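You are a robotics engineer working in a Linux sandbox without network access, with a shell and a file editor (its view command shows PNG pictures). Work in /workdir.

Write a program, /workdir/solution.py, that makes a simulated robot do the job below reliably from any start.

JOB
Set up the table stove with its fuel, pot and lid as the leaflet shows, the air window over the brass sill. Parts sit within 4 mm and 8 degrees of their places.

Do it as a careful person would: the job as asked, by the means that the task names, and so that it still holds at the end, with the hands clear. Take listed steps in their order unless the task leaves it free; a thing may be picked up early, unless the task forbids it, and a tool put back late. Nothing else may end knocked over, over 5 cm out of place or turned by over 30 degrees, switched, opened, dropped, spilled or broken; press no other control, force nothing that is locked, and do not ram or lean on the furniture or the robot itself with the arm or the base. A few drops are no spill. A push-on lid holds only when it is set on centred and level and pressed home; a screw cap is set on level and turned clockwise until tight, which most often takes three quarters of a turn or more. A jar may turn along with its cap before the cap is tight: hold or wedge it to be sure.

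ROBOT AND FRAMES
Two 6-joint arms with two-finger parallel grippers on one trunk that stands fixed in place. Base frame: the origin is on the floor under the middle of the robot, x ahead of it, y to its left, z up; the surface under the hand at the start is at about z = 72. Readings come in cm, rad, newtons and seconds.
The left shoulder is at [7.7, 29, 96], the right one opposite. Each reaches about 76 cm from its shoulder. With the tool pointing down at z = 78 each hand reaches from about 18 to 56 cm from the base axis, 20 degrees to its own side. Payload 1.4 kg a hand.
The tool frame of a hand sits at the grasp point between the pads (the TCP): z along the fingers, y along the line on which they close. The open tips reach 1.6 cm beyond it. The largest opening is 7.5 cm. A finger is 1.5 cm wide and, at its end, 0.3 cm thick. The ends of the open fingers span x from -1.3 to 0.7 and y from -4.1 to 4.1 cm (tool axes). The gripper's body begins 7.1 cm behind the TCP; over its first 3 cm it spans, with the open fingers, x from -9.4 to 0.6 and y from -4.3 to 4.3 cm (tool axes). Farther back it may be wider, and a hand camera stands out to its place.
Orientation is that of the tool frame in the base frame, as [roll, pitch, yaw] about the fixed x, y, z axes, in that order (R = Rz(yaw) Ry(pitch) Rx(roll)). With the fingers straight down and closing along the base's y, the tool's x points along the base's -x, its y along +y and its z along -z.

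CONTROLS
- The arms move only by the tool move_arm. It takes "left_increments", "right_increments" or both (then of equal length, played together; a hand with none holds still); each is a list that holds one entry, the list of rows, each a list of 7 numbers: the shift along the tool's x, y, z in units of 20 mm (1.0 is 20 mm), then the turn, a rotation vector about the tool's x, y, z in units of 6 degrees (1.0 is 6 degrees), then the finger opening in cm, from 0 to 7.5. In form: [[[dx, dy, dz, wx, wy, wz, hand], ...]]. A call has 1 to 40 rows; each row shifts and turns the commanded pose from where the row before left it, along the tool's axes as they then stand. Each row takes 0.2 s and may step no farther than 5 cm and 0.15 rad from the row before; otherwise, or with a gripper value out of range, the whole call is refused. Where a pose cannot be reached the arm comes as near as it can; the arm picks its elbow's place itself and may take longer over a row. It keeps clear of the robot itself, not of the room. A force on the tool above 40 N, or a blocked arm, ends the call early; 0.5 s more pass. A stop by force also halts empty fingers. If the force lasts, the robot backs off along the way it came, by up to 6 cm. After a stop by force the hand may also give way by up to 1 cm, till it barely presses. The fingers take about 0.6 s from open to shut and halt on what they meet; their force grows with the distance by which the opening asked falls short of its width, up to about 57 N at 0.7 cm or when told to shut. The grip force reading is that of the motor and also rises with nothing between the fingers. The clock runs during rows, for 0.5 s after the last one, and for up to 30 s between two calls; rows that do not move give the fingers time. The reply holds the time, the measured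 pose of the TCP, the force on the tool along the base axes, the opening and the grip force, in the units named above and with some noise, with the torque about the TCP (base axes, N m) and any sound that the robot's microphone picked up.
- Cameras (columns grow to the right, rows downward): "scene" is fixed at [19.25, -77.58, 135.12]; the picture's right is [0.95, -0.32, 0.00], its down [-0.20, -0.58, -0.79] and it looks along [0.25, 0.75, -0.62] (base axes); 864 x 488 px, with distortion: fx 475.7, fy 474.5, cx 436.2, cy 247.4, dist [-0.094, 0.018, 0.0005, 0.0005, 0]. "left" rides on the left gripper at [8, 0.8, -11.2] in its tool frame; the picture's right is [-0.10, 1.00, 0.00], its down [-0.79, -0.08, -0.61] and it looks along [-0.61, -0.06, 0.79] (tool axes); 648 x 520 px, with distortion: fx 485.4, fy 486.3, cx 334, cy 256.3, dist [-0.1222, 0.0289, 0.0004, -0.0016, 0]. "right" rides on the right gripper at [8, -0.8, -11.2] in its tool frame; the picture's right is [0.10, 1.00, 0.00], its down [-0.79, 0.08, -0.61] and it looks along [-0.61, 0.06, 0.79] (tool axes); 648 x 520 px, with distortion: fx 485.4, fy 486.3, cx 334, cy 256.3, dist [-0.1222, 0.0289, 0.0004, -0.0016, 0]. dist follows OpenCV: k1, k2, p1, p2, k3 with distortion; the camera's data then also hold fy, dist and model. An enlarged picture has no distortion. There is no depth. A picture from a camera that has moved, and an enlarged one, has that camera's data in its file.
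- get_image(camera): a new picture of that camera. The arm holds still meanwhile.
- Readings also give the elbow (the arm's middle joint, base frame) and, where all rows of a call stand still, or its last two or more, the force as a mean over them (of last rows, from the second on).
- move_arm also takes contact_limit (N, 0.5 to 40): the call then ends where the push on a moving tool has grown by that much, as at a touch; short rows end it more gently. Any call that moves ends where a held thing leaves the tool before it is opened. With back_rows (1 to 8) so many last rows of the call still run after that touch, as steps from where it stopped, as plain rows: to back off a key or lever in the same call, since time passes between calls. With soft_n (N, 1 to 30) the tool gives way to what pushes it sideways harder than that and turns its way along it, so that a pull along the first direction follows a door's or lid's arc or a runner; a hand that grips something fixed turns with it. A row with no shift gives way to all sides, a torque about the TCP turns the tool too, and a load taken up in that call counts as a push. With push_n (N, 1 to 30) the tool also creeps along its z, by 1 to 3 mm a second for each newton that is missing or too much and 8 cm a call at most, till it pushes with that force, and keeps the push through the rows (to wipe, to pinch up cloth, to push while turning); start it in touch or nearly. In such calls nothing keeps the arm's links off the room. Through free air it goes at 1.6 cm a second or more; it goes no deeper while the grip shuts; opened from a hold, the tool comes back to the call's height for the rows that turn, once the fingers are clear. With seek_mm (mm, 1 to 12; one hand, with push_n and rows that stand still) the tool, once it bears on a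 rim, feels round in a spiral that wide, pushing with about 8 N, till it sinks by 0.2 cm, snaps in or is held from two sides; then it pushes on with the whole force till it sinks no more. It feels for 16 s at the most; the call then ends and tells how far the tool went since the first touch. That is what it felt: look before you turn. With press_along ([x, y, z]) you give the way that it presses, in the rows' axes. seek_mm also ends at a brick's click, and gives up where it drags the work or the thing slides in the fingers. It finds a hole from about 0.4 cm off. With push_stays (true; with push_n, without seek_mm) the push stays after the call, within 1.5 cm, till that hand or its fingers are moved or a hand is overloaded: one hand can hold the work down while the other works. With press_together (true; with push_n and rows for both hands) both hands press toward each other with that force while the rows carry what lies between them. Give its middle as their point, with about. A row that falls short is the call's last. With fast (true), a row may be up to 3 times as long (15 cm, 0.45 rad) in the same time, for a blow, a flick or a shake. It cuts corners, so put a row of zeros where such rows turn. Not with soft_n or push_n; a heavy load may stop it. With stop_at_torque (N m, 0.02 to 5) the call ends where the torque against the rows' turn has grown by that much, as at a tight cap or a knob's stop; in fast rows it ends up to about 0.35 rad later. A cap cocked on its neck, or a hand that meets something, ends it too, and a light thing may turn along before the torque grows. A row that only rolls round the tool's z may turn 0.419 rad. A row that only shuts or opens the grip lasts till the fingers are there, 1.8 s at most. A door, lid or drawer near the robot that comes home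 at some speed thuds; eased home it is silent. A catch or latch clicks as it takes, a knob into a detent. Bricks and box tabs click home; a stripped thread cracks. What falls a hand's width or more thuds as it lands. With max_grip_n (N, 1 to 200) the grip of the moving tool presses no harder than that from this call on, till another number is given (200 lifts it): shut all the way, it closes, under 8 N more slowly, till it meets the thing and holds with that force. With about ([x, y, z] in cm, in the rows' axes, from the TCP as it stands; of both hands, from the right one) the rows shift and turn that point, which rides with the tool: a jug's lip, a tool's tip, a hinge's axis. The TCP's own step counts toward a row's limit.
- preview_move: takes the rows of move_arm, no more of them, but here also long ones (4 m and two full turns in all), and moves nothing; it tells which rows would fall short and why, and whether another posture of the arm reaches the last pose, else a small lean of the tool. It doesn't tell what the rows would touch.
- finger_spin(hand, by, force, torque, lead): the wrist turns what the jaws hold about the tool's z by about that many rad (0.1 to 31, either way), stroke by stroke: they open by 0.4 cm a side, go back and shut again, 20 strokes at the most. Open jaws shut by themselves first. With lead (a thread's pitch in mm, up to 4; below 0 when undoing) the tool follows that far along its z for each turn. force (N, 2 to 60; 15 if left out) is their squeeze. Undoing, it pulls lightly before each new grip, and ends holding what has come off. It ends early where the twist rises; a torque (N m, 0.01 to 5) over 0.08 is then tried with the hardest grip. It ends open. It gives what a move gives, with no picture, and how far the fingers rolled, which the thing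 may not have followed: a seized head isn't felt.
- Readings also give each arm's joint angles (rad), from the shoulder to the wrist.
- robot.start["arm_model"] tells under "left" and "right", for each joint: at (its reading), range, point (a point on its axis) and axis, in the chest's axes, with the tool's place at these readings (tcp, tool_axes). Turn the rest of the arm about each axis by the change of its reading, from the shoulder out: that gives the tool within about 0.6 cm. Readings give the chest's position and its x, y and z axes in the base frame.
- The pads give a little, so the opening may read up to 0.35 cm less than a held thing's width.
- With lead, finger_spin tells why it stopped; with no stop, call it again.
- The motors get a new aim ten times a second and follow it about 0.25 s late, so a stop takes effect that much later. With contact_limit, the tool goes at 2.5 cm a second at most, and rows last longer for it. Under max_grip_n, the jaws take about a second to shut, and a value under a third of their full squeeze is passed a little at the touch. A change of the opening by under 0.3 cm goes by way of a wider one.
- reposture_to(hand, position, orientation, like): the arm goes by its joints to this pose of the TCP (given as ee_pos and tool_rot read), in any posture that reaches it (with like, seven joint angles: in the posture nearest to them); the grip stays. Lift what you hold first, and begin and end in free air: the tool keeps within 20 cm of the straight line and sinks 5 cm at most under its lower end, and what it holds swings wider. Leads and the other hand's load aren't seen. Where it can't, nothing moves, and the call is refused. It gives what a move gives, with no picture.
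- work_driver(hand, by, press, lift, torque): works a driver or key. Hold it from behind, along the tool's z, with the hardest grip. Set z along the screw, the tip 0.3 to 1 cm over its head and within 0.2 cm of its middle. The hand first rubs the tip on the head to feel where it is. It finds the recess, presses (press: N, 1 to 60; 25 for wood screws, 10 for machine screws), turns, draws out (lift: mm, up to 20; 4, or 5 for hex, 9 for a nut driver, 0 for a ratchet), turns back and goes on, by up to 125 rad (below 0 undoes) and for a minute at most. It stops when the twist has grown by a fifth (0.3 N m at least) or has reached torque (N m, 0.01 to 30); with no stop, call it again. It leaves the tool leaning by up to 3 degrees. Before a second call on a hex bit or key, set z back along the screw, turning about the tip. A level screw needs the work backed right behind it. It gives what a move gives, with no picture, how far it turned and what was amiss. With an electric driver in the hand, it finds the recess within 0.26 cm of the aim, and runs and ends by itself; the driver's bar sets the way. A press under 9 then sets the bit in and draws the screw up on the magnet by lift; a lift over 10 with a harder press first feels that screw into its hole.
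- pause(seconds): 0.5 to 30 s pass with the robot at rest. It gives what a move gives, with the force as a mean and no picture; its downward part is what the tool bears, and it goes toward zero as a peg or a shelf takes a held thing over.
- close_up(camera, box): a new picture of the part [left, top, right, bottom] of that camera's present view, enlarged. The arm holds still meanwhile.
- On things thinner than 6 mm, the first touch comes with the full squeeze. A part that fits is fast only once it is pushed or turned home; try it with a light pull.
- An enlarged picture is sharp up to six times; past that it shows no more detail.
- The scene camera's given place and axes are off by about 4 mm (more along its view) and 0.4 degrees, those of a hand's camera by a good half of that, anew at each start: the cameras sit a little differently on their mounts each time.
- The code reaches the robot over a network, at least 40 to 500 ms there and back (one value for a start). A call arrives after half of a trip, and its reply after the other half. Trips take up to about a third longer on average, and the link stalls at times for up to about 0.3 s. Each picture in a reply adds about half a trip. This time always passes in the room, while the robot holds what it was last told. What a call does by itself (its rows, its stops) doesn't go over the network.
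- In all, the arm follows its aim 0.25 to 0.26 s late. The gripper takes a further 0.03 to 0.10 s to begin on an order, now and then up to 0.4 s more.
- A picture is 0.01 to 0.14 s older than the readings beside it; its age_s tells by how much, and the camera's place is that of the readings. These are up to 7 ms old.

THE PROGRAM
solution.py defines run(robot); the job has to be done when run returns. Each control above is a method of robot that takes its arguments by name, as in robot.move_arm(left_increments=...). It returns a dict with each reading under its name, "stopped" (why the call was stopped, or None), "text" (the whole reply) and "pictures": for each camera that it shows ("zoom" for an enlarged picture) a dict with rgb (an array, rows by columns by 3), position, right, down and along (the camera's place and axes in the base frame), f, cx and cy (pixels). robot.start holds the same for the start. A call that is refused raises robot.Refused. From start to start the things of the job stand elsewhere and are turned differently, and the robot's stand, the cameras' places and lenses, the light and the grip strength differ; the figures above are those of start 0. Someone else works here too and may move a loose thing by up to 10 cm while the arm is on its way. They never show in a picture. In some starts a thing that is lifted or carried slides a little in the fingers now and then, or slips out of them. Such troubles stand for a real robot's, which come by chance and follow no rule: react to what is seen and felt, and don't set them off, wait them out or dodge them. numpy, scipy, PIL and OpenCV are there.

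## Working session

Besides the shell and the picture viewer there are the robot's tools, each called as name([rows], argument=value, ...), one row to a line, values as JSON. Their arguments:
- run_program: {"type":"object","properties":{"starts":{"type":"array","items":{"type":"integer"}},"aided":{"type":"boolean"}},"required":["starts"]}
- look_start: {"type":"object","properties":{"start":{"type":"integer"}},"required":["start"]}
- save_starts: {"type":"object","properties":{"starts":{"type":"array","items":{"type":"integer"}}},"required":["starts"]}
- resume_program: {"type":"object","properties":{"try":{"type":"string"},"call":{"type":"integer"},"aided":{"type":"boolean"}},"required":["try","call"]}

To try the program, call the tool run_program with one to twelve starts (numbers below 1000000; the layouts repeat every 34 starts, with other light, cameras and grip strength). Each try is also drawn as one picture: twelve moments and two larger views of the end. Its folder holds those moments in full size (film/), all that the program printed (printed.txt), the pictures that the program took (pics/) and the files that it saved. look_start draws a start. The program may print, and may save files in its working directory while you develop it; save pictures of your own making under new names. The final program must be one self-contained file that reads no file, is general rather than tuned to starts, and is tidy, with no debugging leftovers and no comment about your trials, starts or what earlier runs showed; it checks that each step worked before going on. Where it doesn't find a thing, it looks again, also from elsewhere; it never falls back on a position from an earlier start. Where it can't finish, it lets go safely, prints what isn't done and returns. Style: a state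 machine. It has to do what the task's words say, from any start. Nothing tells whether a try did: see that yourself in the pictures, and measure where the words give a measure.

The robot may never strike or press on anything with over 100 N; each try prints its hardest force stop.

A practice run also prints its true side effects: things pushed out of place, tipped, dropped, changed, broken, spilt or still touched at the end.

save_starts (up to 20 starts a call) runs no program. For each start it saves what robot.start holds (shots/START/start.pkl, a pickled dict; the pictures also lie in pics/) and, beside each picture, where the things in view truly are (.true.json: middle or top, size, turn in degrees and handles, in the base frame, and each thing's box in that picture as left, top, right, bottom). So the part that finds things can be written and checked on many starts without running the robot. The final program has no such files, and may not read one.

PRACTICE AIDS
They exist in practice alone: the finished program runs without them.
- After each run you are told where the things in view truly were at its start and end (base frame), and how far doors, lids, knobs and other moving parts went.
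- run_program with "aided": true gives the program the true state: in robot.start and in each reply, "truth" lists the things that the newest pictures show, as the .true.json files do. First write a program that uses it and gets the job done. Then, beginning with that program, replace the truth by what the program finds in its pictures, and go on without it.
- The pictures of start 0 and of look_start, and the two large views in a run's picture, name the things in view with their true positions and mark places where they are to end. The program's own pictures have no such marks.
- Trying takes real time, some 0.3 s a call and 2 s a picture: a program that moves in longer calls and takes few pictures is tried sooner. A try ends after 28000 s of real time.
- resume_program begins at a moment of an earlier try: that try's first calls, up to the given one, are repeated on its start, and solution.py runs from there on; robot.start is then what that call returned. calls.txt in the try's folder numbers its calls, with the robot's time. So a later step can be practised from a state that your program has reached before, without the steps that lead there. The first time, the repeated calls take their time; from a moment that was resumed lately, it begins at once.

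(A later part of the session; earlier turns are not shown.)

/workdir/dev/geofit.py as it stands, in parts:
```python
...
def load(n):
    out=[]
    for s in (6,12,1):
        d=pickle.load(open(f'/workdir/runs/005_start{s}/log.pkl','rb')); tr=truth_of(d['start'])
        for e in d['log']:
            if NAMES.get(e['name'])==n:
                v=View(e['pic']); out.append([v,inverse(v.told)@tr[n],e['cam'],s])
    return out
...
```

View /workdir/dev/m.png

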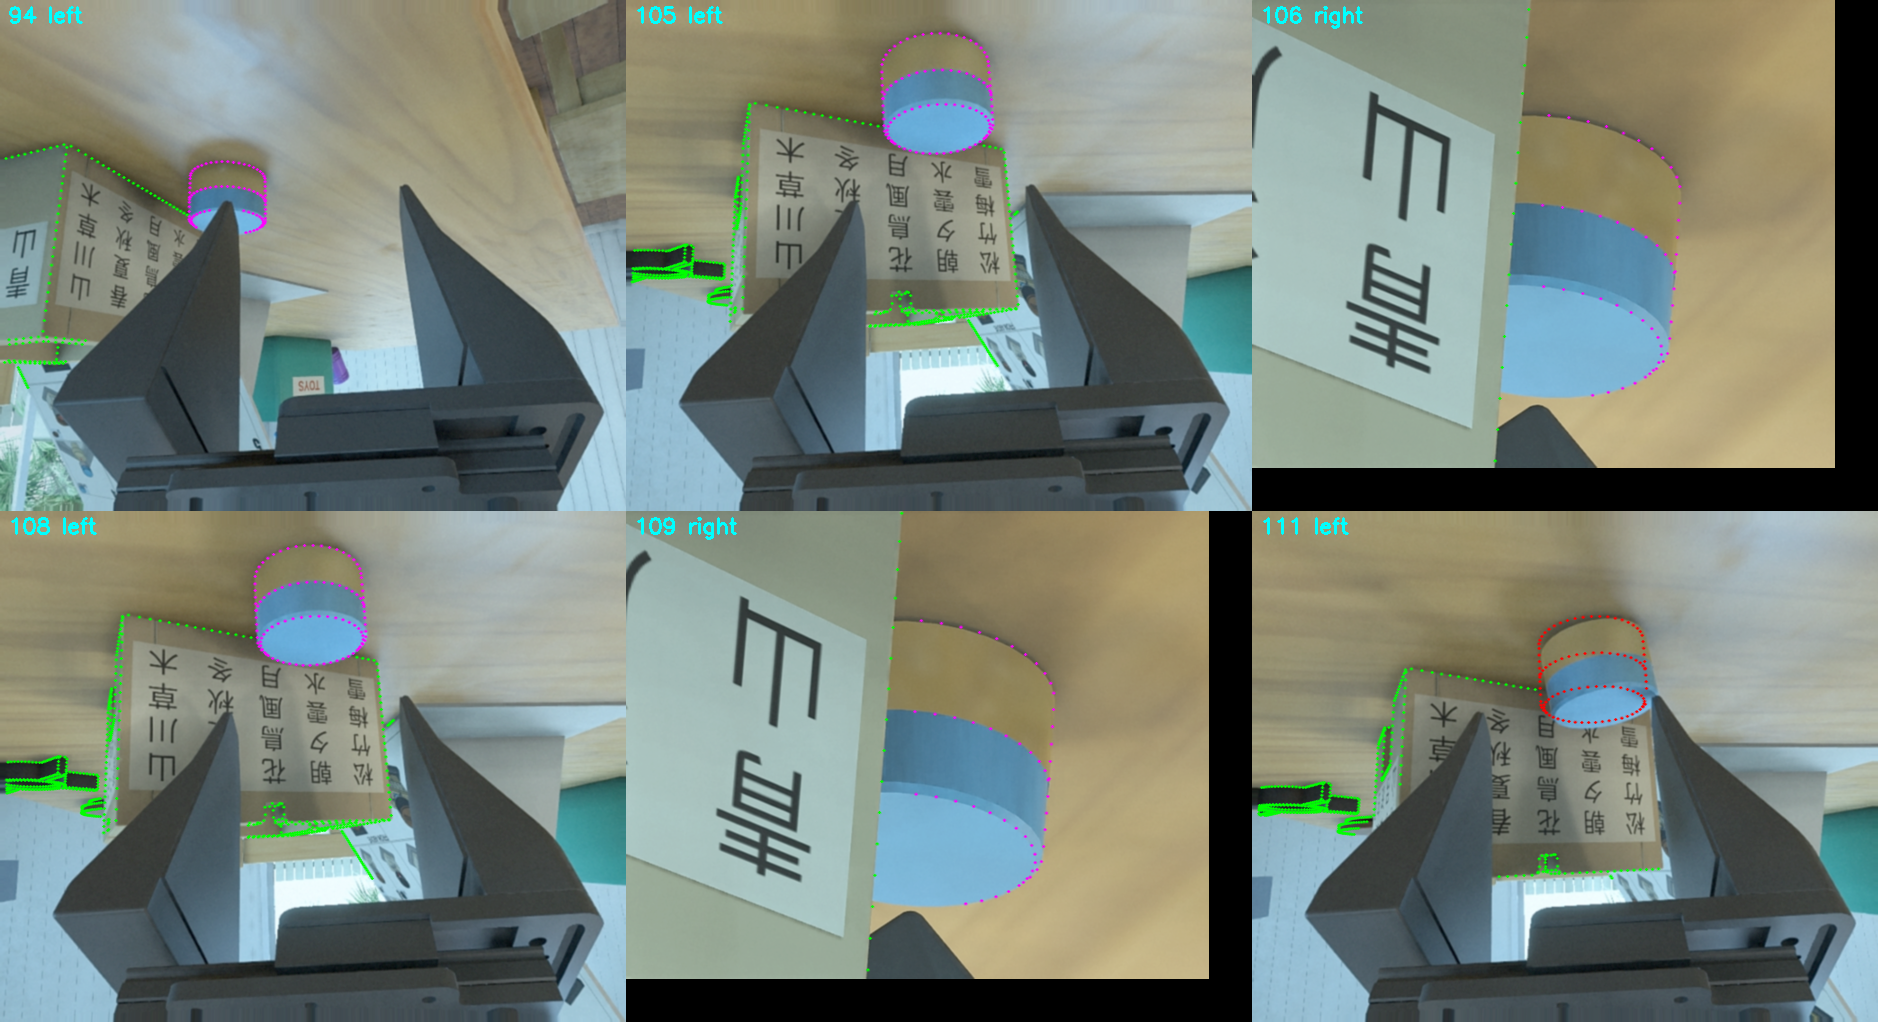

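```bash
cd /workdir; cat > /tmp/t.py <<'EOF'
import pickle,sys
for run in ('010_start1','011_start1','011_start4'):
    log=pickle.load(open(f'/workdir/runs/{run}/record.pkl','rb')); std=set(log[1][2])
    for i,(n,k,r) in enumerate(log):
        if n=='move_arm':
            ex={a:r[a] for a in r if a not in std}
            if ex or r['stopped']: print(run,i,ex,r['stopped'],r['left_joint angles'],r['left_ee_pos'],r['right_ee_pos'],r['left_elbow'],r['right_elbow'])
print(std)
EOF
python /tmp/t.py | cut -c1-420; grep -n -A3 "PLAN \['tablet" runs/011_start4/log.txt | head -5
```

```text
010_start1 5 {"right joints allow a turn about the tool's z of": [1.222, -2.967]} None [-0.391, 0.051, 0.0, 1.609, 1.414, 1.497, -0.785] [30.06, 41.91, 101.83] [25.04, -9.6, 99.64] [9.1, 31.31, 122.41] [11.61, -24.98, 121.79]
010_start1 6 {"right joints allow a turn about the tool's z of": [1.396, -2.793]} None [-0.391, 0.051, 0.0, 1.609, 1.414, 1.497, -0.785] [30.06, 41.92, 101.84] [26.25, -8.48, 102.29] [9.1, 31.31, 122.41] [10.51, -26.2, 122.1]
010_start1 7 {"right joints allow a turn about the tool's z of": [1.396, -2.967]} None [-0.391, 0.049, 0.0, 1.609, 1.414, 1.497, -0.785] [30.06, 41.92, 101.84] [26.22, -8.48, 102.25] [9.1, 31.31, 122.41] [10.5, -26.09, 122.09]
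010_start1 8 {"right joints allow a turn about the tool's z of": [2.967, -1.222]} None [-0.391, 0.049, 0.0, 1.607, 1.414, 1.497, -0.785] [30.07, 41.94, 101.86] [30.09, -41.98, 102.0] [9.1, 31.31, 122.41] [8.99, -31.19, 122.41]
010_start1 12 {"right joints allow a turn about the tool's z of": [2.967, -1.222]} None [-0.391, 0.049, 0.0, 1.607, 1.414, 1.497, -0.785] [30.07, 41.94, 101.87] [30.1, -41.98, 102.0] [9.1, 31.31, 122.41] [8.99, -31.19, 122.41]
010_start1 13 {"right joints allow a turn about the tool's z of": [1.92, -2.269]} None [-0.391, 0.049, 0.0, 1.607, 1.414, 1.497, -0.785] [30.08, 41.98, 101.88] [32.84, 12.85, 84.18] [9.1, 31.31, 122.41] [15.81, -13.61, 116.09]
010_start1 15 {"right joints allow a turn about the tool's z of": [1.92, -2.269]} None [-0.393, 0.049, 0.0, 1.607, 1.414, 1.497, -0.785] [30.09, 41.98, 101.89] [36.79, 17.22, 77.84] [9.1, 31.31, 122.41] [19.0, -9.31, 109.91]
010_start1 17 {"right joints allow a turn about the tool's z of": [1.92, -2.269]} None [-0.393, 0.049, 0.0, 1.606, 1.415, 1.496, -0.787] [30.09, 41.99, 101.9] [36.84, 17.4, 75.29] [9.0, 31.31, 122.39] [19.39, -8.79, 108.8]
010_start1 19 {"right joints allow a turn about the tool's z of": [1.92, -2.269]} None [-0.393, 0.049, 0.0, 1.606, 1.415, 1.496, -0.787] [30.09, 42.0, 101.91] [36.83, 17.18, 74.87] [9.0, 31.31, 122.39] [19.5, -8.7, 108.6]
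010_start1 21 {"right joints allow a turn about the tool's z of": [1.92, -2.269]} None [-0.393, 0.049, 0.0, 1.606, 1.415, 1.496, -0.787] [30.09, 42.0, 101.92] [36.79, 17.22, 74.88] [9.0, 31.31, 122.39] [19.5, -8.7, 108.6]
010_start1 22 {"right joints allow a turn about the tool's z of": [1.92, -2.269]} None [-0.393, 0.049, 0.0, 1.606, 1.415, 1.496, -0.787] [30.09, 42.0, 101.92] [36.5, 16.72, 75.45] [9.0, 31.31, 122.39] [19.41, -8.81, 108.79]
010_start1 24 {"right joints allow a turn about the tool's z of": [2.094, -1.92]} None [-0.393, 0.049, 0.0, 1.606, 1.415, 1.496, -0.787] [30.1, 42.01, 101.93] [53.76, -4.86, 81.35] [9.0, 31.31, 122.39] [25.6, -19.9, 113.11]
010_start1 28 {"right joints allow a turn about the tool's z of": [2.094, -1.92]} None [0.257, 0.625, 0.0, 1.419, 0.712, 0.887, -1.054] [51.0, 10.39, 89.71] [53.94, -4.78, 80.19] [22.91, 25.6, 117.41] [25.9, -19.68, 112.69]
010_start1 31 {"right joints allow a turn about the tool's z of": [2.094, -1.92]} None [0.257, 0.625, 0.0, 1.419, 0.712, 0.887, -1.054] [51.02, 10.38, 89.73] [53.92, -4.99, 79.82] [22.91, 25.6, 117.41] [25.99, -19.82, 112.71]
010_start1 32 {"right joints allow a turn about the tool's z of": [2.094, -1.92]} None [0.257, 0.625, 0.0, 1.417, 0.712, 0.887, -1.054] [51.03, 10.38, 89.74] [53.96, -4.89, 78.73] [22.91, 25.6, 117.41] [26.31, -19.59, 112.21]
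010_start1 33 {"right joints allow a turn about the tool's z of": [2.094, -1.92]} None [0.258, 0.625, 0.0, 1.417, 0.712, 0.887, -1.054] [51.02, 10.35, 89.74] [53.99, -4.87, 76.04] [22.91, 25.6, 117.41] [27.01, -19.21, 111.2]
010_start1 34 {"right joints allow a turn about the tool's z of": [2.094, -1.92]} None [0.258, 0.625, 0.0, 1.417, 0.712, 0.887, -1.054] [51.03, 10.35, 89.74] [53.99, -4.79, 76.1] [22.91, 25.6, 117.41] [27.01, -19.21, 111.2]
010_start1 37 {"right joints allow a turn about the tool's z of": [2.094, -1.92]} None [0.258, 0.625, 0.0, 1.417, 0.712, 0.887, -1.054] [51.03, 10.34, 89.75] [53.97, -4.78, 76.09] [22.91, 25.6, 117.41] [27.01, -19.21, 111.2]
010_start1 38 {"right joints allow a turn about the tool's z of": [2.094, -1.92]} None [0.258, 0.627, 0.0, 1.417, 0.712, 0.887, -1.054] [51.04, 10.34, 89.75] [53.98, -4.78, 76.1] [22.89, 25.5, 117.39] [27.01, -19.21, 111.2]
010_start1 39 {"right joints allow a turn about the tool's z of": [2.094, -1.92]} None [0.258, 0.627, 0.0, 1.417, 0.712, 0.887, -1.054] [51.05, 10.34, 89.76] [53.6, -4.94, 79.18] [22.89, 25.5, 117.39] [26.09, -19.6, 112.5]
010_start1 42 {"right joints allow a turn about the tool's z of": [3.142, -1.222]} None [0.258, 0.627, 0.0, 1.415, 0.712, 0.887, -1.054] [51.06, 10.33, 89.78] [30.0, -41.94, 101.71] [22.89, 25.5, 117.39] [8.99, -31.3, 122.39]
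010_start1 54 {"right joints allow a turn about the tool's z of": [2.793, -1.396]} None [0.616, 0.974, 0.0, 1.077, 0.447, 1.47, -0.171] [53.86, -5.03, 83.0] [45.51, -17.48, 90.12] [25.5, 16.2, 110.77] [14.31, -28.7, 121.62]
010_start1 72 {"right joints allow a turn about the tool's z of": [2.967, -1.222]} None [0.607, 0.99, 0.0, 1.049, 0.471, 1.463, -0.169] [54.06, -4.74, 82.84] [30.09, -41.78, 101.65] [25.79, 16.2, 110.5] [9.0, -31.2, 122.39]
010_start1 75 {"right joints allow a turn about the tool's z of": [2.094, -2.094]} None [-0.258, 0.412, 0.0, 1.929, 0.319, 1.148, -0.721] [48.1, 36.85, 84.91] [40.41, 18.19, 88.07] [18.07, 33.2, 120.22] [18.22, -12.91, 114.3]
010_start1 82 {"right joints allow a turn about the tool's z of": [2.967, -1.222]} None [-0.375, 0.042, 0.0, 1.611, 1.396, 1.497, -0.819] [30.63, 41.84, 101.94] [30.03, -41.85, 101.75] [8.9, 31.09, 122.41] [8.81, -31.19, 122.41]
011_start1 5 {"right joints allow a turn about the tool's z of": [1.222, -2.967]} None [-0.604, -0.272, 0.0, 1.925, 1.372, 1.403, -0.946] [22.13, 42.05, 100.92] [24.99, -9.57, 99.64] [1.81, 27.1, 121.39] [11.61, -25.09, 121.81]
011_start1 6 {"right joints allow a turn about the tool's z of": [1.396, -2.793]} None [-0.604, -0.272, 0.0, 1.925, 1.372, 1.403, -0.946] [22.13, 42.05, 100.92] [26.18, -8.48, 102.28] [1.81, 27.1, 121.39] [10.49, -26.19, 122.09]
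011_start1 7 {"right joints allow a turn about the tool's z of": [1.396, -2.967]} None [-0.604, -0.274, 0.0, 1.925, 1.372, 1.403, -0.946] [22.13, 42.05, 100.92] [26.17, -8.48, 102.24] [1.81, 27.1, 121.39] [10.51, -26.12, 122.1]
011_start1 8 {"right joints allow a turn about the tool's z of": [3.316, -1.047]} None [-0.606, -0.274, 0.0, 1.925, 1.372, 1.403, -0.946] [22.12, 42.05, 100.92] [22.1, -41.94, 101.04] [1.81, 27.1, 121.39] [1.72, -27.11, 121.4]
011_start1 12 {"right joints allow a turn about the tool's z of": [3.316, -1.047]} None [-0.606, -0.274, 0.0, 1.925, 1.372, 1.403, -0.946] [22.12, 42.05, 100.92] [22.09, -41.93, 101.03] [1.81, 27.1, 121.39] [1.72, -27.11, 121.4]
011_start1 13 {"right joints allow a turn about the tool's z of": [1.745, -2.269]} None [-0.606, -0.274, 0.0, 1.925, 1.372, 1.403, -0.946] [22.12, 42.05, 100.92] [33.17, 13.19, 84.8] [1.81, 27.1, 121.39] [15.8, -13.6, 116.09]
011_start1 15 {"right joints allow a turn about the tool's z of": [1.92, -2.269]} None [-0.606, -0.274, 0.0, 1.925, 1.372, 1.403, -0.946] [22.12, 42.05, 100.92] [36.93, 17.34, 77.91] [1.81, 27.1, 121.39] [19.1, -9.29, 109.7]
011_start1 17 {"right joints allow a turn about the tool's z of": [1.92, -2.269]} None [-0.606, -0.274, 0.0, 1.925, 1.372, 1.403, -0.946] [22.12, 42.05, 100.92] [36.93, 17.46, 75.44] [1.81, 27.1, 121.39] [19.39, -8.8, 108.81]
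011_start1 19 {"right joints allow a turn about the tool's z of": [1.92, -2.269]} None [-0.606, -0.274, 0.0, 1.925, 1.372, 1.403, -0.946] [22.12, 42.05, 100.92] [36.81, 17.13, 74.73] [1.81, 27.1, 121.39] [19.6, -8.71, 108.51]
011_start1 21 {"right joints allow a turn about the tool's z of": [1.92, -2.269]} None [-0.606, -0.274, 0.0, 1.925, 1.372, 1.403, -0.946] [22.12, 42.05, 100.92] [36.79, 17.16, 74.75] [1.81, 27.1, 121.39] [19.6, -8.71, 108.51]
011_start1 22 {"right joints allow a turn about the tool's z of": [1.92, -2.269]} None [-0.606, -0.274, 0.0, 1.925, 1.372, 1.403, -0.946] [22.12, 42.05, 100.92] [36.54, 16.7, 75.45] [1.81, 27.1, 121.39] [19.5, -8.8, 108.79]
011_start1 24 {"right joints allow a turn about the tool's z of": [1.92, -2.269]} None [-0.606, -0.274, 0.0, 1.925, 1.372, 1.403, -0.946] [22.12, 42.05, 100.92] [36.27, 16.16, 78.08] [1.81, 27.1, 121.39] [19.19, -9.39, 109.78]
011_start1 25 {"right joints allow a turn about the tool's z of": [1.745, -2.269]} None [-0.606, -0.274, 0.0, 1.925, 1.372, 1.403, -0.946] [22.12, 42.05, 100.92] [35.28, 14.8, 76.02] [1.81, 27.1, 121.39] [19.2, -8.99, 109.31]
011_start1 26 {"right joints allow a turn about the tool's z of": [1.92, -2.269]} None [-0.606, -0.274, 0.0, 1.925, 1.372, 1.403, -0.946] [22.12, 42.05, 100.92] [37.3, 16.98, 79.43] [1.81, 27.1, 121.39] [19.4, -9.59, 110.0]
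011_start1 27 {"right joints allow a turn about the tool's z of": [1.92, -2.269]} None [-0.606, -0.274, 0.0, 1.925, 1.372, 1.403, -0.946] [22.12, 42.05, 100.92] [37.25, 16.99, 79.34] [1.81, 27.1, 121.39] [19.4, -9.59, 110.0]
011_start1 28 {"right joints allow a turn about the tool's z of": [2.443, -1.745]} None [-0.606, -0.274, 0.0, 1.925, 1.372, 1.403, -0.948] [22.12, 42.05, 100.93] [54.02, -4.88, 81.36] [1.81, 27.1, 121.39] [26.31, -20.31, 112.58]
011_start1 32 {"right joints allow a turn about the tool's z of": [2.443, -1.745]} None [0.487, 0.26, 0.0, 2.018, 0.122, 1.3, -0.33] [43.72, 6.52, 89.77] [54.15, -4.94, 80.03] [13.8, 25.9, 121.51] [26.59, -20.2, 112.3]
011_start1 35 {"right joints allow a turn about the tool's z of": [2.443, -1.745]} None [0.487, 0.26, 0.0, 2.018, 0.122, 1.3, -0.33] [43.73, 6.51, 89.78] [54.02, -5.1, 79.61] [13.8, 25.9, 121.51] [26.61, -20.2, 112.21]
011_start1 36 {"right joints allow a turn about the tool's z of": [2.443, -1.745]} None [0.487, 0.26, 0.0, 2.018, 0.122, 1.3, -0.33] [43.74, 6.5, 89.79] [54.1, -5.21, 79.41] [13.8, 25.9, 121.51] [26.8, -20.19, 111.98]
011_start1 37 {"right joints allow a turn about the tool's z of": [2.443, -1.745]} None [0.487, 0.26, 0.0, 2.018, 0.122, 1.3, -0.33] [43.75, 6.5, 89.79] [54.09, -5.18, 78.53] [13.8, 25.9, 121.51] [26.89, -20.1, 111.9]
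011_start1 38 {"right joints allow a turn about the tool's z of": [2.443, -1.745]} None [0.487, 0.26, 0.0, 2.018, 0.122, 1.3, -0.33] [43.75, 6.49, 89.8] [53.9, -4.87, 75.87] [13.8, 25.9, 121.51] [27.5, -19.7, 110.81]
011_start1 39 {"right joints allow a turn about the tool's z of": [2.443, -1.745]} None [0.487, 0.26, 0.0, 2.018, 0.122, 1.3, -0.33] [43.76, 6.49, 89.8] [54.03, -5.04, 75.95] [13.8, 25.9, 121.51] [27.6, -19.79, 110.8]
011_start1 42 {"right joints allow a turn about the tool's z of": [2.443, -1.745]} None [0.487, 0.26, 0.0, 2.018, 0.122, 1.3, -0.33] [43.75, 6.51, 89.8] [54.05, -5.09, 75.94] [13.8, 25.9, 121.51] [27.6, -19.79, 110.8]
011_start1 43 {"right joints allow a turn about the tool's z of": [2.443, -1.745]} None [0.489, 0.26, 0.0, 2.018, 0.122, 1.3, -0.33] [43.75, 6.51, 89.8] [54.05, -5.12, 75.94] [13.8, 25.9, 121.51] [27.6, -19.79, 110.8]
011_start1 44 {"right joints allow a turn about the tool's z of": [2.443, -1.745]} None [0.489, 0.26, 0.0, 2.016, 0.122, 1.3, -0.33] [43.76, 6.5, 89.81] [53.68, -5.35, 78.99] [13.8, 25.9, 121.51] [26.79, -20.21, 112.02]
011_start1 47 {"right joints allow a turn about the tool's z of": [2.443, -1.745]} None [0.489, 0.26, 0.0, 2.016, 0.122, 1.3, -0.33] [43.76, 6.5, 89.81] [53.32, -5.58, 81.87] [13.8, 25.9, 121.51] [26.19, -20.49, 112.9]
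011_start1 48 {"right joints allow a turn about the tool's z of": [2.443, -1.745]} None [0.489, 0.26, 0.0, 2.016, 0.122, 1.3, -0.33] [43.76, 6.49, 89.82] [51.69, -6.2, 79.9] [13.8, 25.9, 121.51] [26.39, -20.31, 112.59]
011_start1 49 {"right joints allow a turn about the tool's z of": [2.443, -1.745]} None [0.489, 0.26, 0.0, 2.016, 0.122, 1.3, -0.33] [43.77, 6.49, 89.82] [54.65, -5.38, 83.58] [13.8, 25.9, 121.51] [26.0, -20.9, 113.29]
011_start1 50 {"right joints allow a turn about the tool's z of": [2.443, -1.745]} None [0.489, 0.26, 0.0, 2.016, 0.122, 1.3, -0.33] [43.77, 6.49, 89.82] [54.64, -5.34, 83.54] [13.8, 25.9, 121.51] [26.0, -20.9, 113.29]
011_start1 51 {"right joints allow a turn about the tool's z of": [3.316, -1.047]} None [0.489, 0.26, 0.0, 2.016, 0.12, 1.3, -0.33] [43.78, 6.48, 89.83] [22.04, -41.94, 100.52] [13.8, 25.9, 121.51] [1.92, -27.1, 121.5]
011_start1 67 {"right joints allow a turn about the tool's z of": [2.793, -1.396]} None [0.613, 0.984, 0.0, 1.073, 0.447, 1.464, -0.169] [53.88, -4.92, 82.55] [45.48, -17.72, 89.8] [25.6, 16.2, 110.59] [14.39, -28.8, 121.61]
011_start1 87 {"right joints allow a turn about the tool's z of": [3.316, -1.047]} None [0.6, 0.977, 0.0, 0.92, 0.576, 1.447, -0.182] [55.23, -5.2, 87.1] [22.11, -41.9, 100.42] [25.71, 16.49, 110.81] [2.0, -27.19, 121.5]
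011_start1 90 {"right joints allow a turn about the tool's z of": [2.094, -2.094]} None [-0.258, 0.412, 0.0, 1.929, 0.311, 1.152, -0.724] [48.23, 36.9, 84.91] [40.72, 18.1, 88.21] [18.09, 33.21, 120.19] [18.3, -13.02, 114.4]
011_start1 98 {"right joints allow a turn about the tool's z of": [3.316, -1.047]} None [-0.166, 0.546, 0.0, 1.707, 0.38, 1.185, -0.634] [52.99, 33.97, 85.23] [22.09, -42.06, 100.52] [21.5, 32.6, 118.5] [1.99, -27.22, 121.49]
011_start1 101 {"right joints allow a turn about the tool's z of": [1.396, -2.793]} None [-0.202, 0.892, 0.0, 1.098, 1.08, 0.878, -1.548] [55.39, 32.75, 85.17] [37.08, 20.8, 88.15] [28.09, 34.49, 112.6] [16.3, -8.72, 111.01]
011_start1 104 {'left hand out of reach, approached as far as the arm can': 'row 7 (row 7: the arm would meet the other arm; short by 0.4 cm and 0.0 rad)'} None [-0.07, 0.981, 0.0, 1.227, 0.782, 0.881, -1.384] [56.26, 26.24, 78.14] [37.08, 20.82, 88.18] [29.91, 31.7, 110.71] [16.3, -8.72, 111.01]
011_start1 107 {'left hand out of reach, approached as far as the arm can': 'row 1 (row 1: the arm would meet the other arm; short by 1.3 cm and 0.035 rad)'} None [-0.07, 0.981, 0.0, 1.227, 0.778, 0.881, -1.382] [56.32, 26.25, 78.12] [37.08, 20.84, 88.2] [29.91, 31.7, 110.71] [16.3, -8.72, 111.01]
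011_start1 110 {'left hand out of reach, approached as far as the arm can': 'row 17 (row 17: the arm would meet the other arm; short by 1.8 cm and 0.035 rad)'} None [-0.075, 0.997, 0.0, 1.278, 0.737, 0.906, -1.382] [55.31, 26.85, 75.99] [37.11, 20.86, 88.24] [30.1, 31.78, 110.31] [16.3, -8.72, 111.01]
011_start1 115 {"right joints allow a turn about the tool's z of": [3.316, -1.047]} None [-0.073, 0.894, 0.0, 1.147, 1.019, 0.929, -1.372] [54.51, 27.03, 83.46] [22.01, -41.99, 100.47] [28.49, 31.6, 112.51] [1.9, -27.08, 121.42]
011_start1 120 {"right joints allow a turn about the tool's z of": [1.396, -2.793]} None [-0.204, 0.871, 0.0, 1.11, 1.145, 0.923, -1.529] [53.57, 33.22, 85.39] [36.89, 20.24, 87.66] [27.71, 34.51, 113.0] [16.31, -8.81, 111.09]
011_start1 141 {"right joints allow a turn about the tool's z of": [3.316, -1.047]} None [-0.082, 0.899, 0.0, 1.101, 1.052, 0.904, -1.381] [55.04, 27.13, 84.55] [21.96, -42.03, 100.57] [28.61, 31.92, 112.39] [1.89, -27.11, 121.4]
< truncated 155 characters > 0.087 rad)'} None [-0.012, 1.082, 0.0, 0.628, 1.511, 1.574, 1.152] [52.71, 26.62, 87.08] [22.03, -42.13, 100.81] [31.29, 30.31, 108.38] [1.8, -27.0, 121.4]
011_start1 173 {'left hand out of reach, approached as far as the arm can': 'row 2 (row 2: joint 4 at its end (1 is at the shoulder); short by 0.5 cm and 0.14 rad)'} None [-0.017, 1.091, 0.0, 0.634, 1.524, 1.578, 0.85] [51.16, 27.65, 86.73] [22.03, -42.14, 100.81] [31.39, 30.51, 108.19] [1.8, -27.0, 121.4]
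011_start1 198 {'left hand out of reach, approached as far as the arm can': 'row 3 (row 3: joint 4 at its end (1 is at the shoulder); short by 0.5 cm and 0.07 rad)'} None [0.012, 0.944, 0.0, 0.974, 1.511, 1.702, 1.669] [47.91, 27.29, 85.18] [22.02, -42.12, 100.88] [29.41, 29.7, 111.49] [1.8, -27.0, 121.4]
011_start1 200 {'left hand out of reach, approached as far as the arm can': 'row 1 (row 1: joint 4 at its end (1 is at the shoulder); short by 0.7 cm and 0.105 rad)'} None [0.014, 0.944, 0.0, 0.979, 1.517, 1.693, 1.707] [47.81, 27.13, 85.11] [22.02, -42.12, 100.88] [29.41, 29.7, 111.49] [1.8, -27.0, 121.4]
011_start1 202 {'left hand out of reach, approached as far as the arm can': 'row 1 (row 1: joint 4 at its end (1 is at the shoulder); short by 1.3 cm and 0.105 rad)'} None [0.014, 0.944, 0.0, 0.993, 1.517, 1.693, 1.724] [47.48, 27.1, 84.82] [22.02, -42.12, 100.88] [29.41, 29.7, 111.49] [1.8, -27.0, 121.4]
011_start1 205 {'left hand out of reach, approached as far as the arm can': 'row 1 (row 1: joint 4 at its end (1 is at the shoulder); short by 0.5 cm and 0.035 rad)'} None [0.014, 0.944, 0.0, 1.075, 1.506, 1.695, 1.819] [45.91, 27.3, 83.25] [22.02, -42.12, 100.88] [29.39, 29.7, 111.51] [1.8, -27.0, 121.4]
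011_start1 209 {'left hand out of reach, approached as far as the arm can': 'row 1 (row 1: joint 4 at its end (1 is at the shoulder); short by 0.7 cm and 0.052 rad)'} None [0.017, 0.93, 0.0, 1.157, 1.506, 1.693, 1.883] [43.96, 27.24, 82.35] [22.02, -42.12, 100.88] [29.21, 29.63, 111.8] [1.7, -27.02, 121.4]
011_start4 5 {"right joints allow a turn about the tool's z of": [1.396, -2.793]} None [-0.606, -0.279, 0.0, 1.916, 1.381, 1.401, -0.944] [22.04, 41.98, 101.24] [30.07, -11.33, 92.36] [1.69, 27.0, 121.42] [15.21, -24.01, 120.79]
011_start4 6 {"right joints allow a turn about the tool's z of": [1.571, -2.618]} None [-0.606, -0.279, 0.0, 1.916, 1.381, 1.401, -0.944] [22.04, 41.98, 101.24] [32.25, -10.15, 94.94] [1.69, 27.0, 121.42] [14.2, -24.9, 121.31]
011_start4 7 {"right joints allow a turn about the tool's z of": [1.571, -2.793]} None [-0.606, -0.279, 0.0, 1.916, 1.381, 1.401, -0.944] [22.04, 41.98, 101.24] [32.18, -10.06, 94.89] [1.69, 27.0, 121.42] [14.19, -24.77, 121.3]
011_start4 8 {"right joints allow a turn about the tool's z of": [3.316, -1.047]} None [-0.606, -0.279, 0.0, 1.916, 1.381, 1.401, -0.944] [22.03, 41.98, 101.22] [22.12, -41.91, 101.14] [1.69, 27.0, 121.42] [1.49, -26.89, 121.31]
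011_start4 12 {"right joints allow a turn about the tool's z of": [3.316, -1.047]} None [-0.606, -0.279, 0.0, 1.916, 1.381, 1.401, -0.944] [22.02, 41.98, 101.21] [22.13, -41.9, 101.13] [1.69, 27.0, 121.42] [1.49, -26.89, 121.31]
011_start4 13 {"right joints allow a turn about the tool's z of": [1.745, -2.269]} None [-0.606, -0.279, 0.0, 1.918, 1.381, 1.401, -0.944] [22.01, 41.97, 101.2] [28.6, 9.26, 84.94] [1.69, 27.0, 121.42] [13.58, -16.5, 118.7]
011_start4 15 {"right joints allow a turn about the tool's z of": [1.745, -2.269]} None [-0.606, -0.279, 0.0, 1.918, 1.381, 1.401, -0.944] [22.02, 42.0, 101.17] [31.78, 12.91, 78.07] [1.69, 27.0, 121.42] [16.81, -11.89, 114.3]
011_start4 17 {"right joints allow a turn about the tool's z of": [1.745, -2.269]} None [-0.607, -0.279, 0.0, 1.918, 1.381, 1.401, -0.946] [22.02, 42.0, 101.17] [31.81, 13.04, 75.44] [1.69, 27.0, 121.42] [17.3, -10.98, 113.09]
011_start4 19 {"right joints allow a turn about the tool's z of": [1.745, -2.269]} None [-0.607, -0.279, 0.0, 1.918, 1.381, 1.401, -0.946] [22.01, 42.0, 101.16] [31.39, 12.85, 75.01] [1.69, 27.0, 121.42] [17.3, -10.98, 113.09]
011_start4 21 {"right joints allow a turn about the tool's z of": [1.745, -2.269]} None [-0.607, -0.279, 0.0, 1.918, 1.381, 1.401, -0.946] [22.01, 42.0, 101.16] [31.36, 12.86, 75.02] [1.69, 27.0, 121.42] [17.3, -10.98, 113.09]
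011_start4 22 {"right joints allow a turn about the tool's z of": [1.745, -2.269]} None [-0.607, -0.279, 0.0, 1.918, 1.381, 1.401, -0.946] [22.01, 41.99, 101.15] [31.32, 12.5, 76.47] [1.69, 27.0, 121.42] [16.99, -11.49, 113.79]
011_start4 24 {"right joints allow a turn about the tool's z of": [1.745, -2.269]} None [-0.607, -0.279, 0.0, 1.918, 1.381, 1.401, -0.946] [22.01, 41.99, 101.15] [31.14, 12.15, 79.78] [1.69, 27.0, 121.42] [16.39, -12.59, 114.99]
011_start4 25 {"right joints allow a turn about the tool's z of": [1.745, -2.443]} None [-0.607, -0.279, 0.0, 1.918, 1.381, 1.401, -0.946] [22.01, 41.99, 101.14] [30.27, 10.83, 78.25] [1.69, 27.0, 121.42] [16.39, -12.21, 114.69]
011_start4 26 {"right joints allow a turn about the tool's z of": [1.92, -2.269]} None [-0.607, -0.279, 0.0, 1.918, 1.381, 1.401, -0.946] [22.0, 41.99, 101.14] [32.22, 13.28, 81.59] [1.69, 27.0, 121.42] [16.39, -13.0, 115.4]
011_start4 27 {"right joints allow a turn about the tool's z of": [1.745, -2.269]} None [-0.607, -0.279, 0.0, 1.918, 1.381, 1.401, -0.946] [22.0, 41.99, 101.14] [32.18, 13.28, 81.5] [1.69, 27.0, 121.42] [16.39, -13.0, 115.4]
011_start4 28 {"right joints allow a turn about the tool's z of": [2.443, -1.745]} None [-0.607, -0.278, 0.0, 1.918, 1.381, 1.401, -0.946] [22.0, 41.99, 101.14] [51.56, -5.84, 82.03] [1.69, 27.0, 121.42] [24.92, -20.8, 114.3]
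011_start4 32 {"right joints allow a turn about the tool's z of": [2.443, -1.745]} None [0.496, 0.209, 0.0, 2.082, 0.11, 1.269, -0.257] [41.68, 6.31, 89.86] [51.78, -5.76, 80.81] [12.62, 26.4, 121.8] [25.18, -20.7, 114.0]
011_start4 35 {"right joints allow a turn about the tool's z of": [2.443, -1.745]} None [0.496, 0.209, 0.0, 2.08, 0.11, 1.269, -0.257] [41.69, 6.31, 89.88] [51.73, -6.02, 80.3] [12.62, 26.4, 121.8] [25.51, -20.6, 113.71]
011_start4 36 {"right joints allow a turn about the tool's z of": [2.443, -1.745]} None [0.496, 0.209, 0.0, 2.08, 0.11, 1.269, -0.257] [41.68, 6.31, 89.9] [51.54, -6.31, 79.67] [12.62, 26.4, 121.8] [25.5, -20.71, 113.7]
011_start4 37 {"right joints allow a turn about the tool's z of": [2.443, -1.745]} None [0.496, 0.209, 0.0, 2.08, 0.11, 1.269, -0.257] [41.69, 6.3, 89.91] [51.69, -6.06, 80.21] [12.62, 26.4, 121.8] [25.4, -20.71, 113.7]
011_start4 38 {"right joints allow a turn about the tool's z of": [2.443, -1.745]} None [0.496, 0.209, 0.0, 2.08, 0.11, 1.269, -0.257] [41.69, 6.3, 89.92] [51.72, -6.2, 78.98] [12.62, 26.4, 121.8] [25.7, -20.59, 113.4]
011_start4 39 {"right joints allow a turn about the tool's z of": [2.443, -1.745]} None [0.494, 0.209, 0.0, 2.08, 0.11, 1.269, -0.257] [41.7, 6.3, 89.93] [51.6, -5.98, 76.31] [12.62, 26.4, 121.8] [26.49, -20.11, 112.3]
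011_start4 40 {"right joints allow a turn about the tool's z of": [2.443, -1.745]} None [0.494, 0.209, 0.0, 2.08, 0.11, 1.269, -0.257] [41.7, 6.3, 89.93] [51.57, -5.89, 76.45] [12.62, 26.4, 121.8] [26.49, -20.11, 112.38]
011_start4 43 {"right joints allow a turn about the tool's z of": [2.443, -1.745]} None [0.494, 0.209, 0.0, 2.08, 0.11, 1.269, -0.257] [41.71, 6.3, 89.94] [51.59, -5.86, 76.48] [12.62, 26.4, 121.8] [26.49, -20.11, 112.38]
011_start4 44 {"right joints allow a turn about the tool's z of": [2.443, -1.745]} None [0.494, 0.209, 0.0, 2.08, 0.11, 1.269, -0.257] [41.71, 6.29, 89.94] [51.59, -5.86, 76.49] [12.62, 26.4, 121.8] [26.38, -20.09, 112.4]
011_start4 45 {"right joints allow a turn about the tool's z of": [2.443, -1.745]} None [0.494, 0.209, 0.0, 2.08, 0.11, 1.269, -0.257] [41.71, 6.29, 89.95] [51.46, -5.92, 80.14] [12.62, 26.4, 121.8] [25.39, -20.59, 113.8]
011_start4 48 {"right joints allow a turn about the tool's z of": [2.443, -1.745]} None [0.494, 0.209, 0.0, 2.08, 0.11, 1.269, -0.257] [41.73, 6.3, 89.95] [51.23, -6.05, 83.49] [12.62, 26.4, 121.8] [24.49, -21.0, 114.79]
011_start4 49 {"right joints allow a turn about the tool's z of": [2.269, -1.745]} None [0.494, 0.209, 0.0, 2.08, 0.11, 1.269, -0.257] [41.73, 6.3, 89.96] [49.79, -6.2, 81.84] [12.6, 26.5, 121.81] [24.7, -20.6, 114.4]
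011_start4 50 {"right joints allow a turn about the tool's z of": [2.443, -1.745]} None [0.494, 0.209, 0.0, 2.08, 0.108, 1.269, -0.257] [41.74, 6.3, 89.96] [52.76, -5.51, 85.59] [12.6, 26.5, 121.81] [24.31, -21.31, 115.11]
011_start4 51 {"right joints allow a turn about the tool's z of": [2.443, -1.745]} None [0.494, 0.209, 0.0, 2.08, 0.108, 1.269, -0.257] [41.74, 6.29, 89.96] [52.63, -5.32, 85.49] [12.6, 26.5, 121.81] [24.29, -21.19, 115.11]
011_start4 53 {"right joints allow a turn about the tool's z of": [2.443, -1.745]} None [-0.618, -0.267, 0.0, 1.932, 1.346, 1.382, -0.883] [22.49, 41.97, 100.58] [52.62, -5.3, 85.51] [1.92, 27.11, 121.51] [24.2, -21.2, 115.1]
011_start4 54 {"right joints allow a turn about the tool's z of": [1.92, -2.094]} None [-0.618, -0.267, 0.0, 1.932, 1.346, 1.382, -0.883] [22.51, 41.99, 100.61] [29.19, 18.88, 85.27] [1.92, 27.11, 121.51] [14.4, -12.38, 115.79]
011_start4 56 {"right joints allow a turn about the tool's z of": [1.92, -2.094]} None [-0.618, -0.269, 0.0, 1.93, 1.346, 1.382, -0.883] [22.52, 42.0, 100.65] [32.33, 24.21, 79.85] [1.92, 27.11, 121.51] [16.9, -7.69, 109.2]
011_start4 58 {"right joints allow a turn about the tool's z of": [1.92, -2.094]} None [-0.618, -0.269, 0.0, 1.93, 1.346, 1.382, -0.883] [22.54, 42.01, 100.68] [32.45, 24.38, 76.82] [1.92, 27.11, 121.51] [17.2, -6.98, 107.88]
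011_start4 60 {"right joints allow a turn about the tool's z of": [1.92, -2.094]} None [-0.618, -0.269, 0.0, 1.929, 1.346, 1.382, -0.883] [22.54, 42.02, 100.7] [31.91, 23.72, 75.71] [1.92, 27.11, 121.51] [17.2, -7.0, 107.8]
011_start4 62 {"right joints allow a turn about the tool's z of": [1.92, -2.094]} None [-0.618, -0.269, 0.0, 1.929, 1.346, 1.382, -0.883] [22.53, 42.04, 100.73] [31.89, 23.74, 75.71] [1.92, 27.11, 121.51] [17.18, -6.91, 107.8]
011_start4 63 {"right joints allow a turn about the tool's z of": [1.92, -2.094]} None [-0.618, -0.269, 0.0, 1.929, 1.346, 1.382, -0.883] [22.53, 42.05, 100.74] [31.76, 23.33, 76.57] [1.9, 27.11, 121.41] [17.11, -7.2, 108.2]
011_start4 65 {"right joints allow a turn about the tool's z of": [1.92, -2.094]} None [-0.618, -0.269, 0.0, 1.929, 1.346, 1.382, -0.883] [22.54, 42.05, 100.75] [31.62, 22.9, 79.43] [1.9, 27.11, 121.41] [16.9, -7.79, 109.39]
011_start4 66 {"right joints allow a turn about the tool's z of": [1.92, -2.094]} None [-0.618, -0.269, 0.0, 1.927, 1.346, 1.382, -0.883] [22.55, 42.06, 100.77] [30.81, 21.84, 77.52] [1.9, 27.11, 121.41] [16.79, -7.41, 108.8]
011_start4 67 {"right joints allow a turn about the tool's z of": [2.094, -2.094]} None [-0.618, -0.271, 0.0, 1.927, 1.346, 1.382, -0.883] [22.55, 42.06, 100.78] [32.64, 23.79, 81.09] [1.9, 27.11, 121.41] [17.11, -7.99, 109.6]
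011_start4 68 {"right joints allow a turn about the tool's z of": [1.92, -2.094]} None [-0.618, -0.271, 0.0, 1.927, 1.346, 1.382, -0.883] [22.55, 42.06, 100.78] [32.44, 23.84, 80.98] [1.9, 27.11, 121.41] [17.0, -7.91, 109.51]
011_start4 69 {"right joints allow a turn about the tool's z of": [2.443, -1.745]} None [-0.618, -0.271, 0.0, 1.927, 1.346, 1.382, -0.883] [22.55, 42.07, 100.8] [51.13, -6.21, 82.43] [1.9, 27.11, 121.41] [22.82, -22.2, 116.59]
011_start4 73 {"right joints allow a turn about the tool's z of": [2.443, -1.745]} None [0.501, 0.213, 0.0, 2.082, 0.105, 1.269, -0.251] [41.59, 6.09, 89.77] [51.36, -5.93, 80.98] [12.6, 26.4, 121.8] [23.51, -21.79, 115.99]
011_start4 76 {"right joints allow a turn about the tool's z of": [2.443, -1.745]} None [0.501, 0.213, 0.0, 2.08, 0.105, 1.269, -0.251] [41.61, 6.06, 89.84] [51.47, -6.2, 80.58] [12.6, 26.4, 121.8] [23.6, -21.81, 115.8]
011_start4 77 {"right joints allow a turn about the tool's z of": [2.443, -1.745]} None [0.501, 0.213, 0.0, 2.08, 0.105, 1.269, -0.251] [41.64, 6.04, 89.87] [51.41, -6.3, 80.41] [12.6, 26.4, 121.8] [23.68, -21.9, 115.79]
011_start4 78 {"right joints allow a turn about the tool's z of": [2.443, -1.745]} None [0.501, 0.213, 0.0, 2.079, 0.105, 1.269, -0.251] [41.66, 6.05, 89.9] [51.46, -6.38, 78.52] [12.6, 26.4, 121.8] [24.49, -21.52, 115.01]
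011_start4 79 {"right joints allow a turn about the tool's z of": [2.443, -1.745]} None [0.501, 0.213, 0.0, 2.079, 0.105, 1.269, -0.251] [41.67, 6.04, 89.91] [51.41, -6.21, 78.66] [12.6, 26.4, 121.8] [24.4, -21.5, 115.1]
011_start4 82 {"right joints allow a turn about the tool's z of": [2.443, -1.745]} None [0.501, 0.213, 0.0, 2.079, 0.105, 1.269, -0.251] [41.68, 6.03, 89.94] [51.38, -6.16, 78.67] [12.6, 26.4, 121.8] [24.4, -21.5, 115.1]
011_start4 83 {"right joints allow a turn about the tool's z of": [2.443, -1.745]} None [0.501, 0.213, 0.0, 2.079, 0.105, 1.269, -0.251] [41.69, 6.02, 89.95] [51.36, -6.15, 78.68] [12.6, 26.4, 121.8] [24.4, -21.5, 115.1]
011_start4 84 {"right joints allow a turn about the tool's z of": [2.443, -1.745]} None [0.501, 0.213, 0.0, 2.077, 0.105, 1.269, -0.251] [41.71, 5.99, 89.95] [51.18, -6.2, 82.98] [12.6, 26.4, 121.8] [22.8, -22.18, 116.59]
011_start4 87 {"right joints allow a turn about the tool's z of": [2.443, -1.745]} None [0.501, 0.213, 0.0, 2.077, 0.105, 1.269, -0.251] [41.73, 5.97, 89.98] [51.06, -6.21, 86.48] [12.6, 26.4, 121.8] [21.69, -22.71, 117.5]
011_start4 88 {"right joints allow a turn about the tool's z of": [2.269, -1.745]} None [0.501, 0.213, 0.0, 2.075, 0.105, 1.269, -0.251] [41.75, 5.96, 90.0] [49.64, -6.39, 84.33] [12.6, 26.4, 121.8] [22.21, -22.2, 117.0]
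011_start4 89 {"right joints allow a turn about the tool's z of": [2.443, -1.745]} None [0.501, 0.213, 0.0, 2.075, 0.105, 1.269, -0.251] [41.76, 5.98, 90.02] [52.37, -5.73, 88.8] [12.6, 26.4, 121.8] [21.28, -22.99, 117.81]
011_start4 90 {"right joints allow a turn about the tool's z of": [2.443, -1.745]} None [0.501, 0.213, 0.0, 2.075, 0.105, 1.269, -0.251] [41.76, 5.98, 90.03] [52.31, -5.46, 88.87] [12.6, 26.4, 121.8] [21.2, -22.91, 117.92]
011_start4 92 {"right joints allow a turn about the tool's z of": [3.316, -1.047]} None [-0.614, -0.272, 0.0, 1.934, 1.346, 1.384, -0.883] [22.46, 41.91, 100.63] [22.85, -41.72, 100.42] [1.89, 27.11, 121.42] [1.6, -26.92, 121.4]
{'stopped', 't', 'left_joint angles', 'chest axes', 'left_width', 'left_grasp_force', 'left_tool_rot', 'left_torque', 'right_tool_rot', 'pictures', 'left_ft_force', 'left_elbow', 'right_elbow', 'right_ft_force', "left joints allow a turn about the tool's z of", 'truth', 'right_joint angles', 'left_ee_pos', 'right_width', 'left_mean force', 'right_grasp_force', 'right_mean force', 'chest position', 'right_torque', 'ri
88:PLAN ['tablet'] call 90 t=219 real=316
89-  !! Setback no grip takes the tablet to its place
90-RECOVER ['tablet'] call 90 t=219 real=324
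91-FIND ['tablet'] call 90 t=219 real=324
92:PLAN ['tablet'] call 90 t=219 real=324
```

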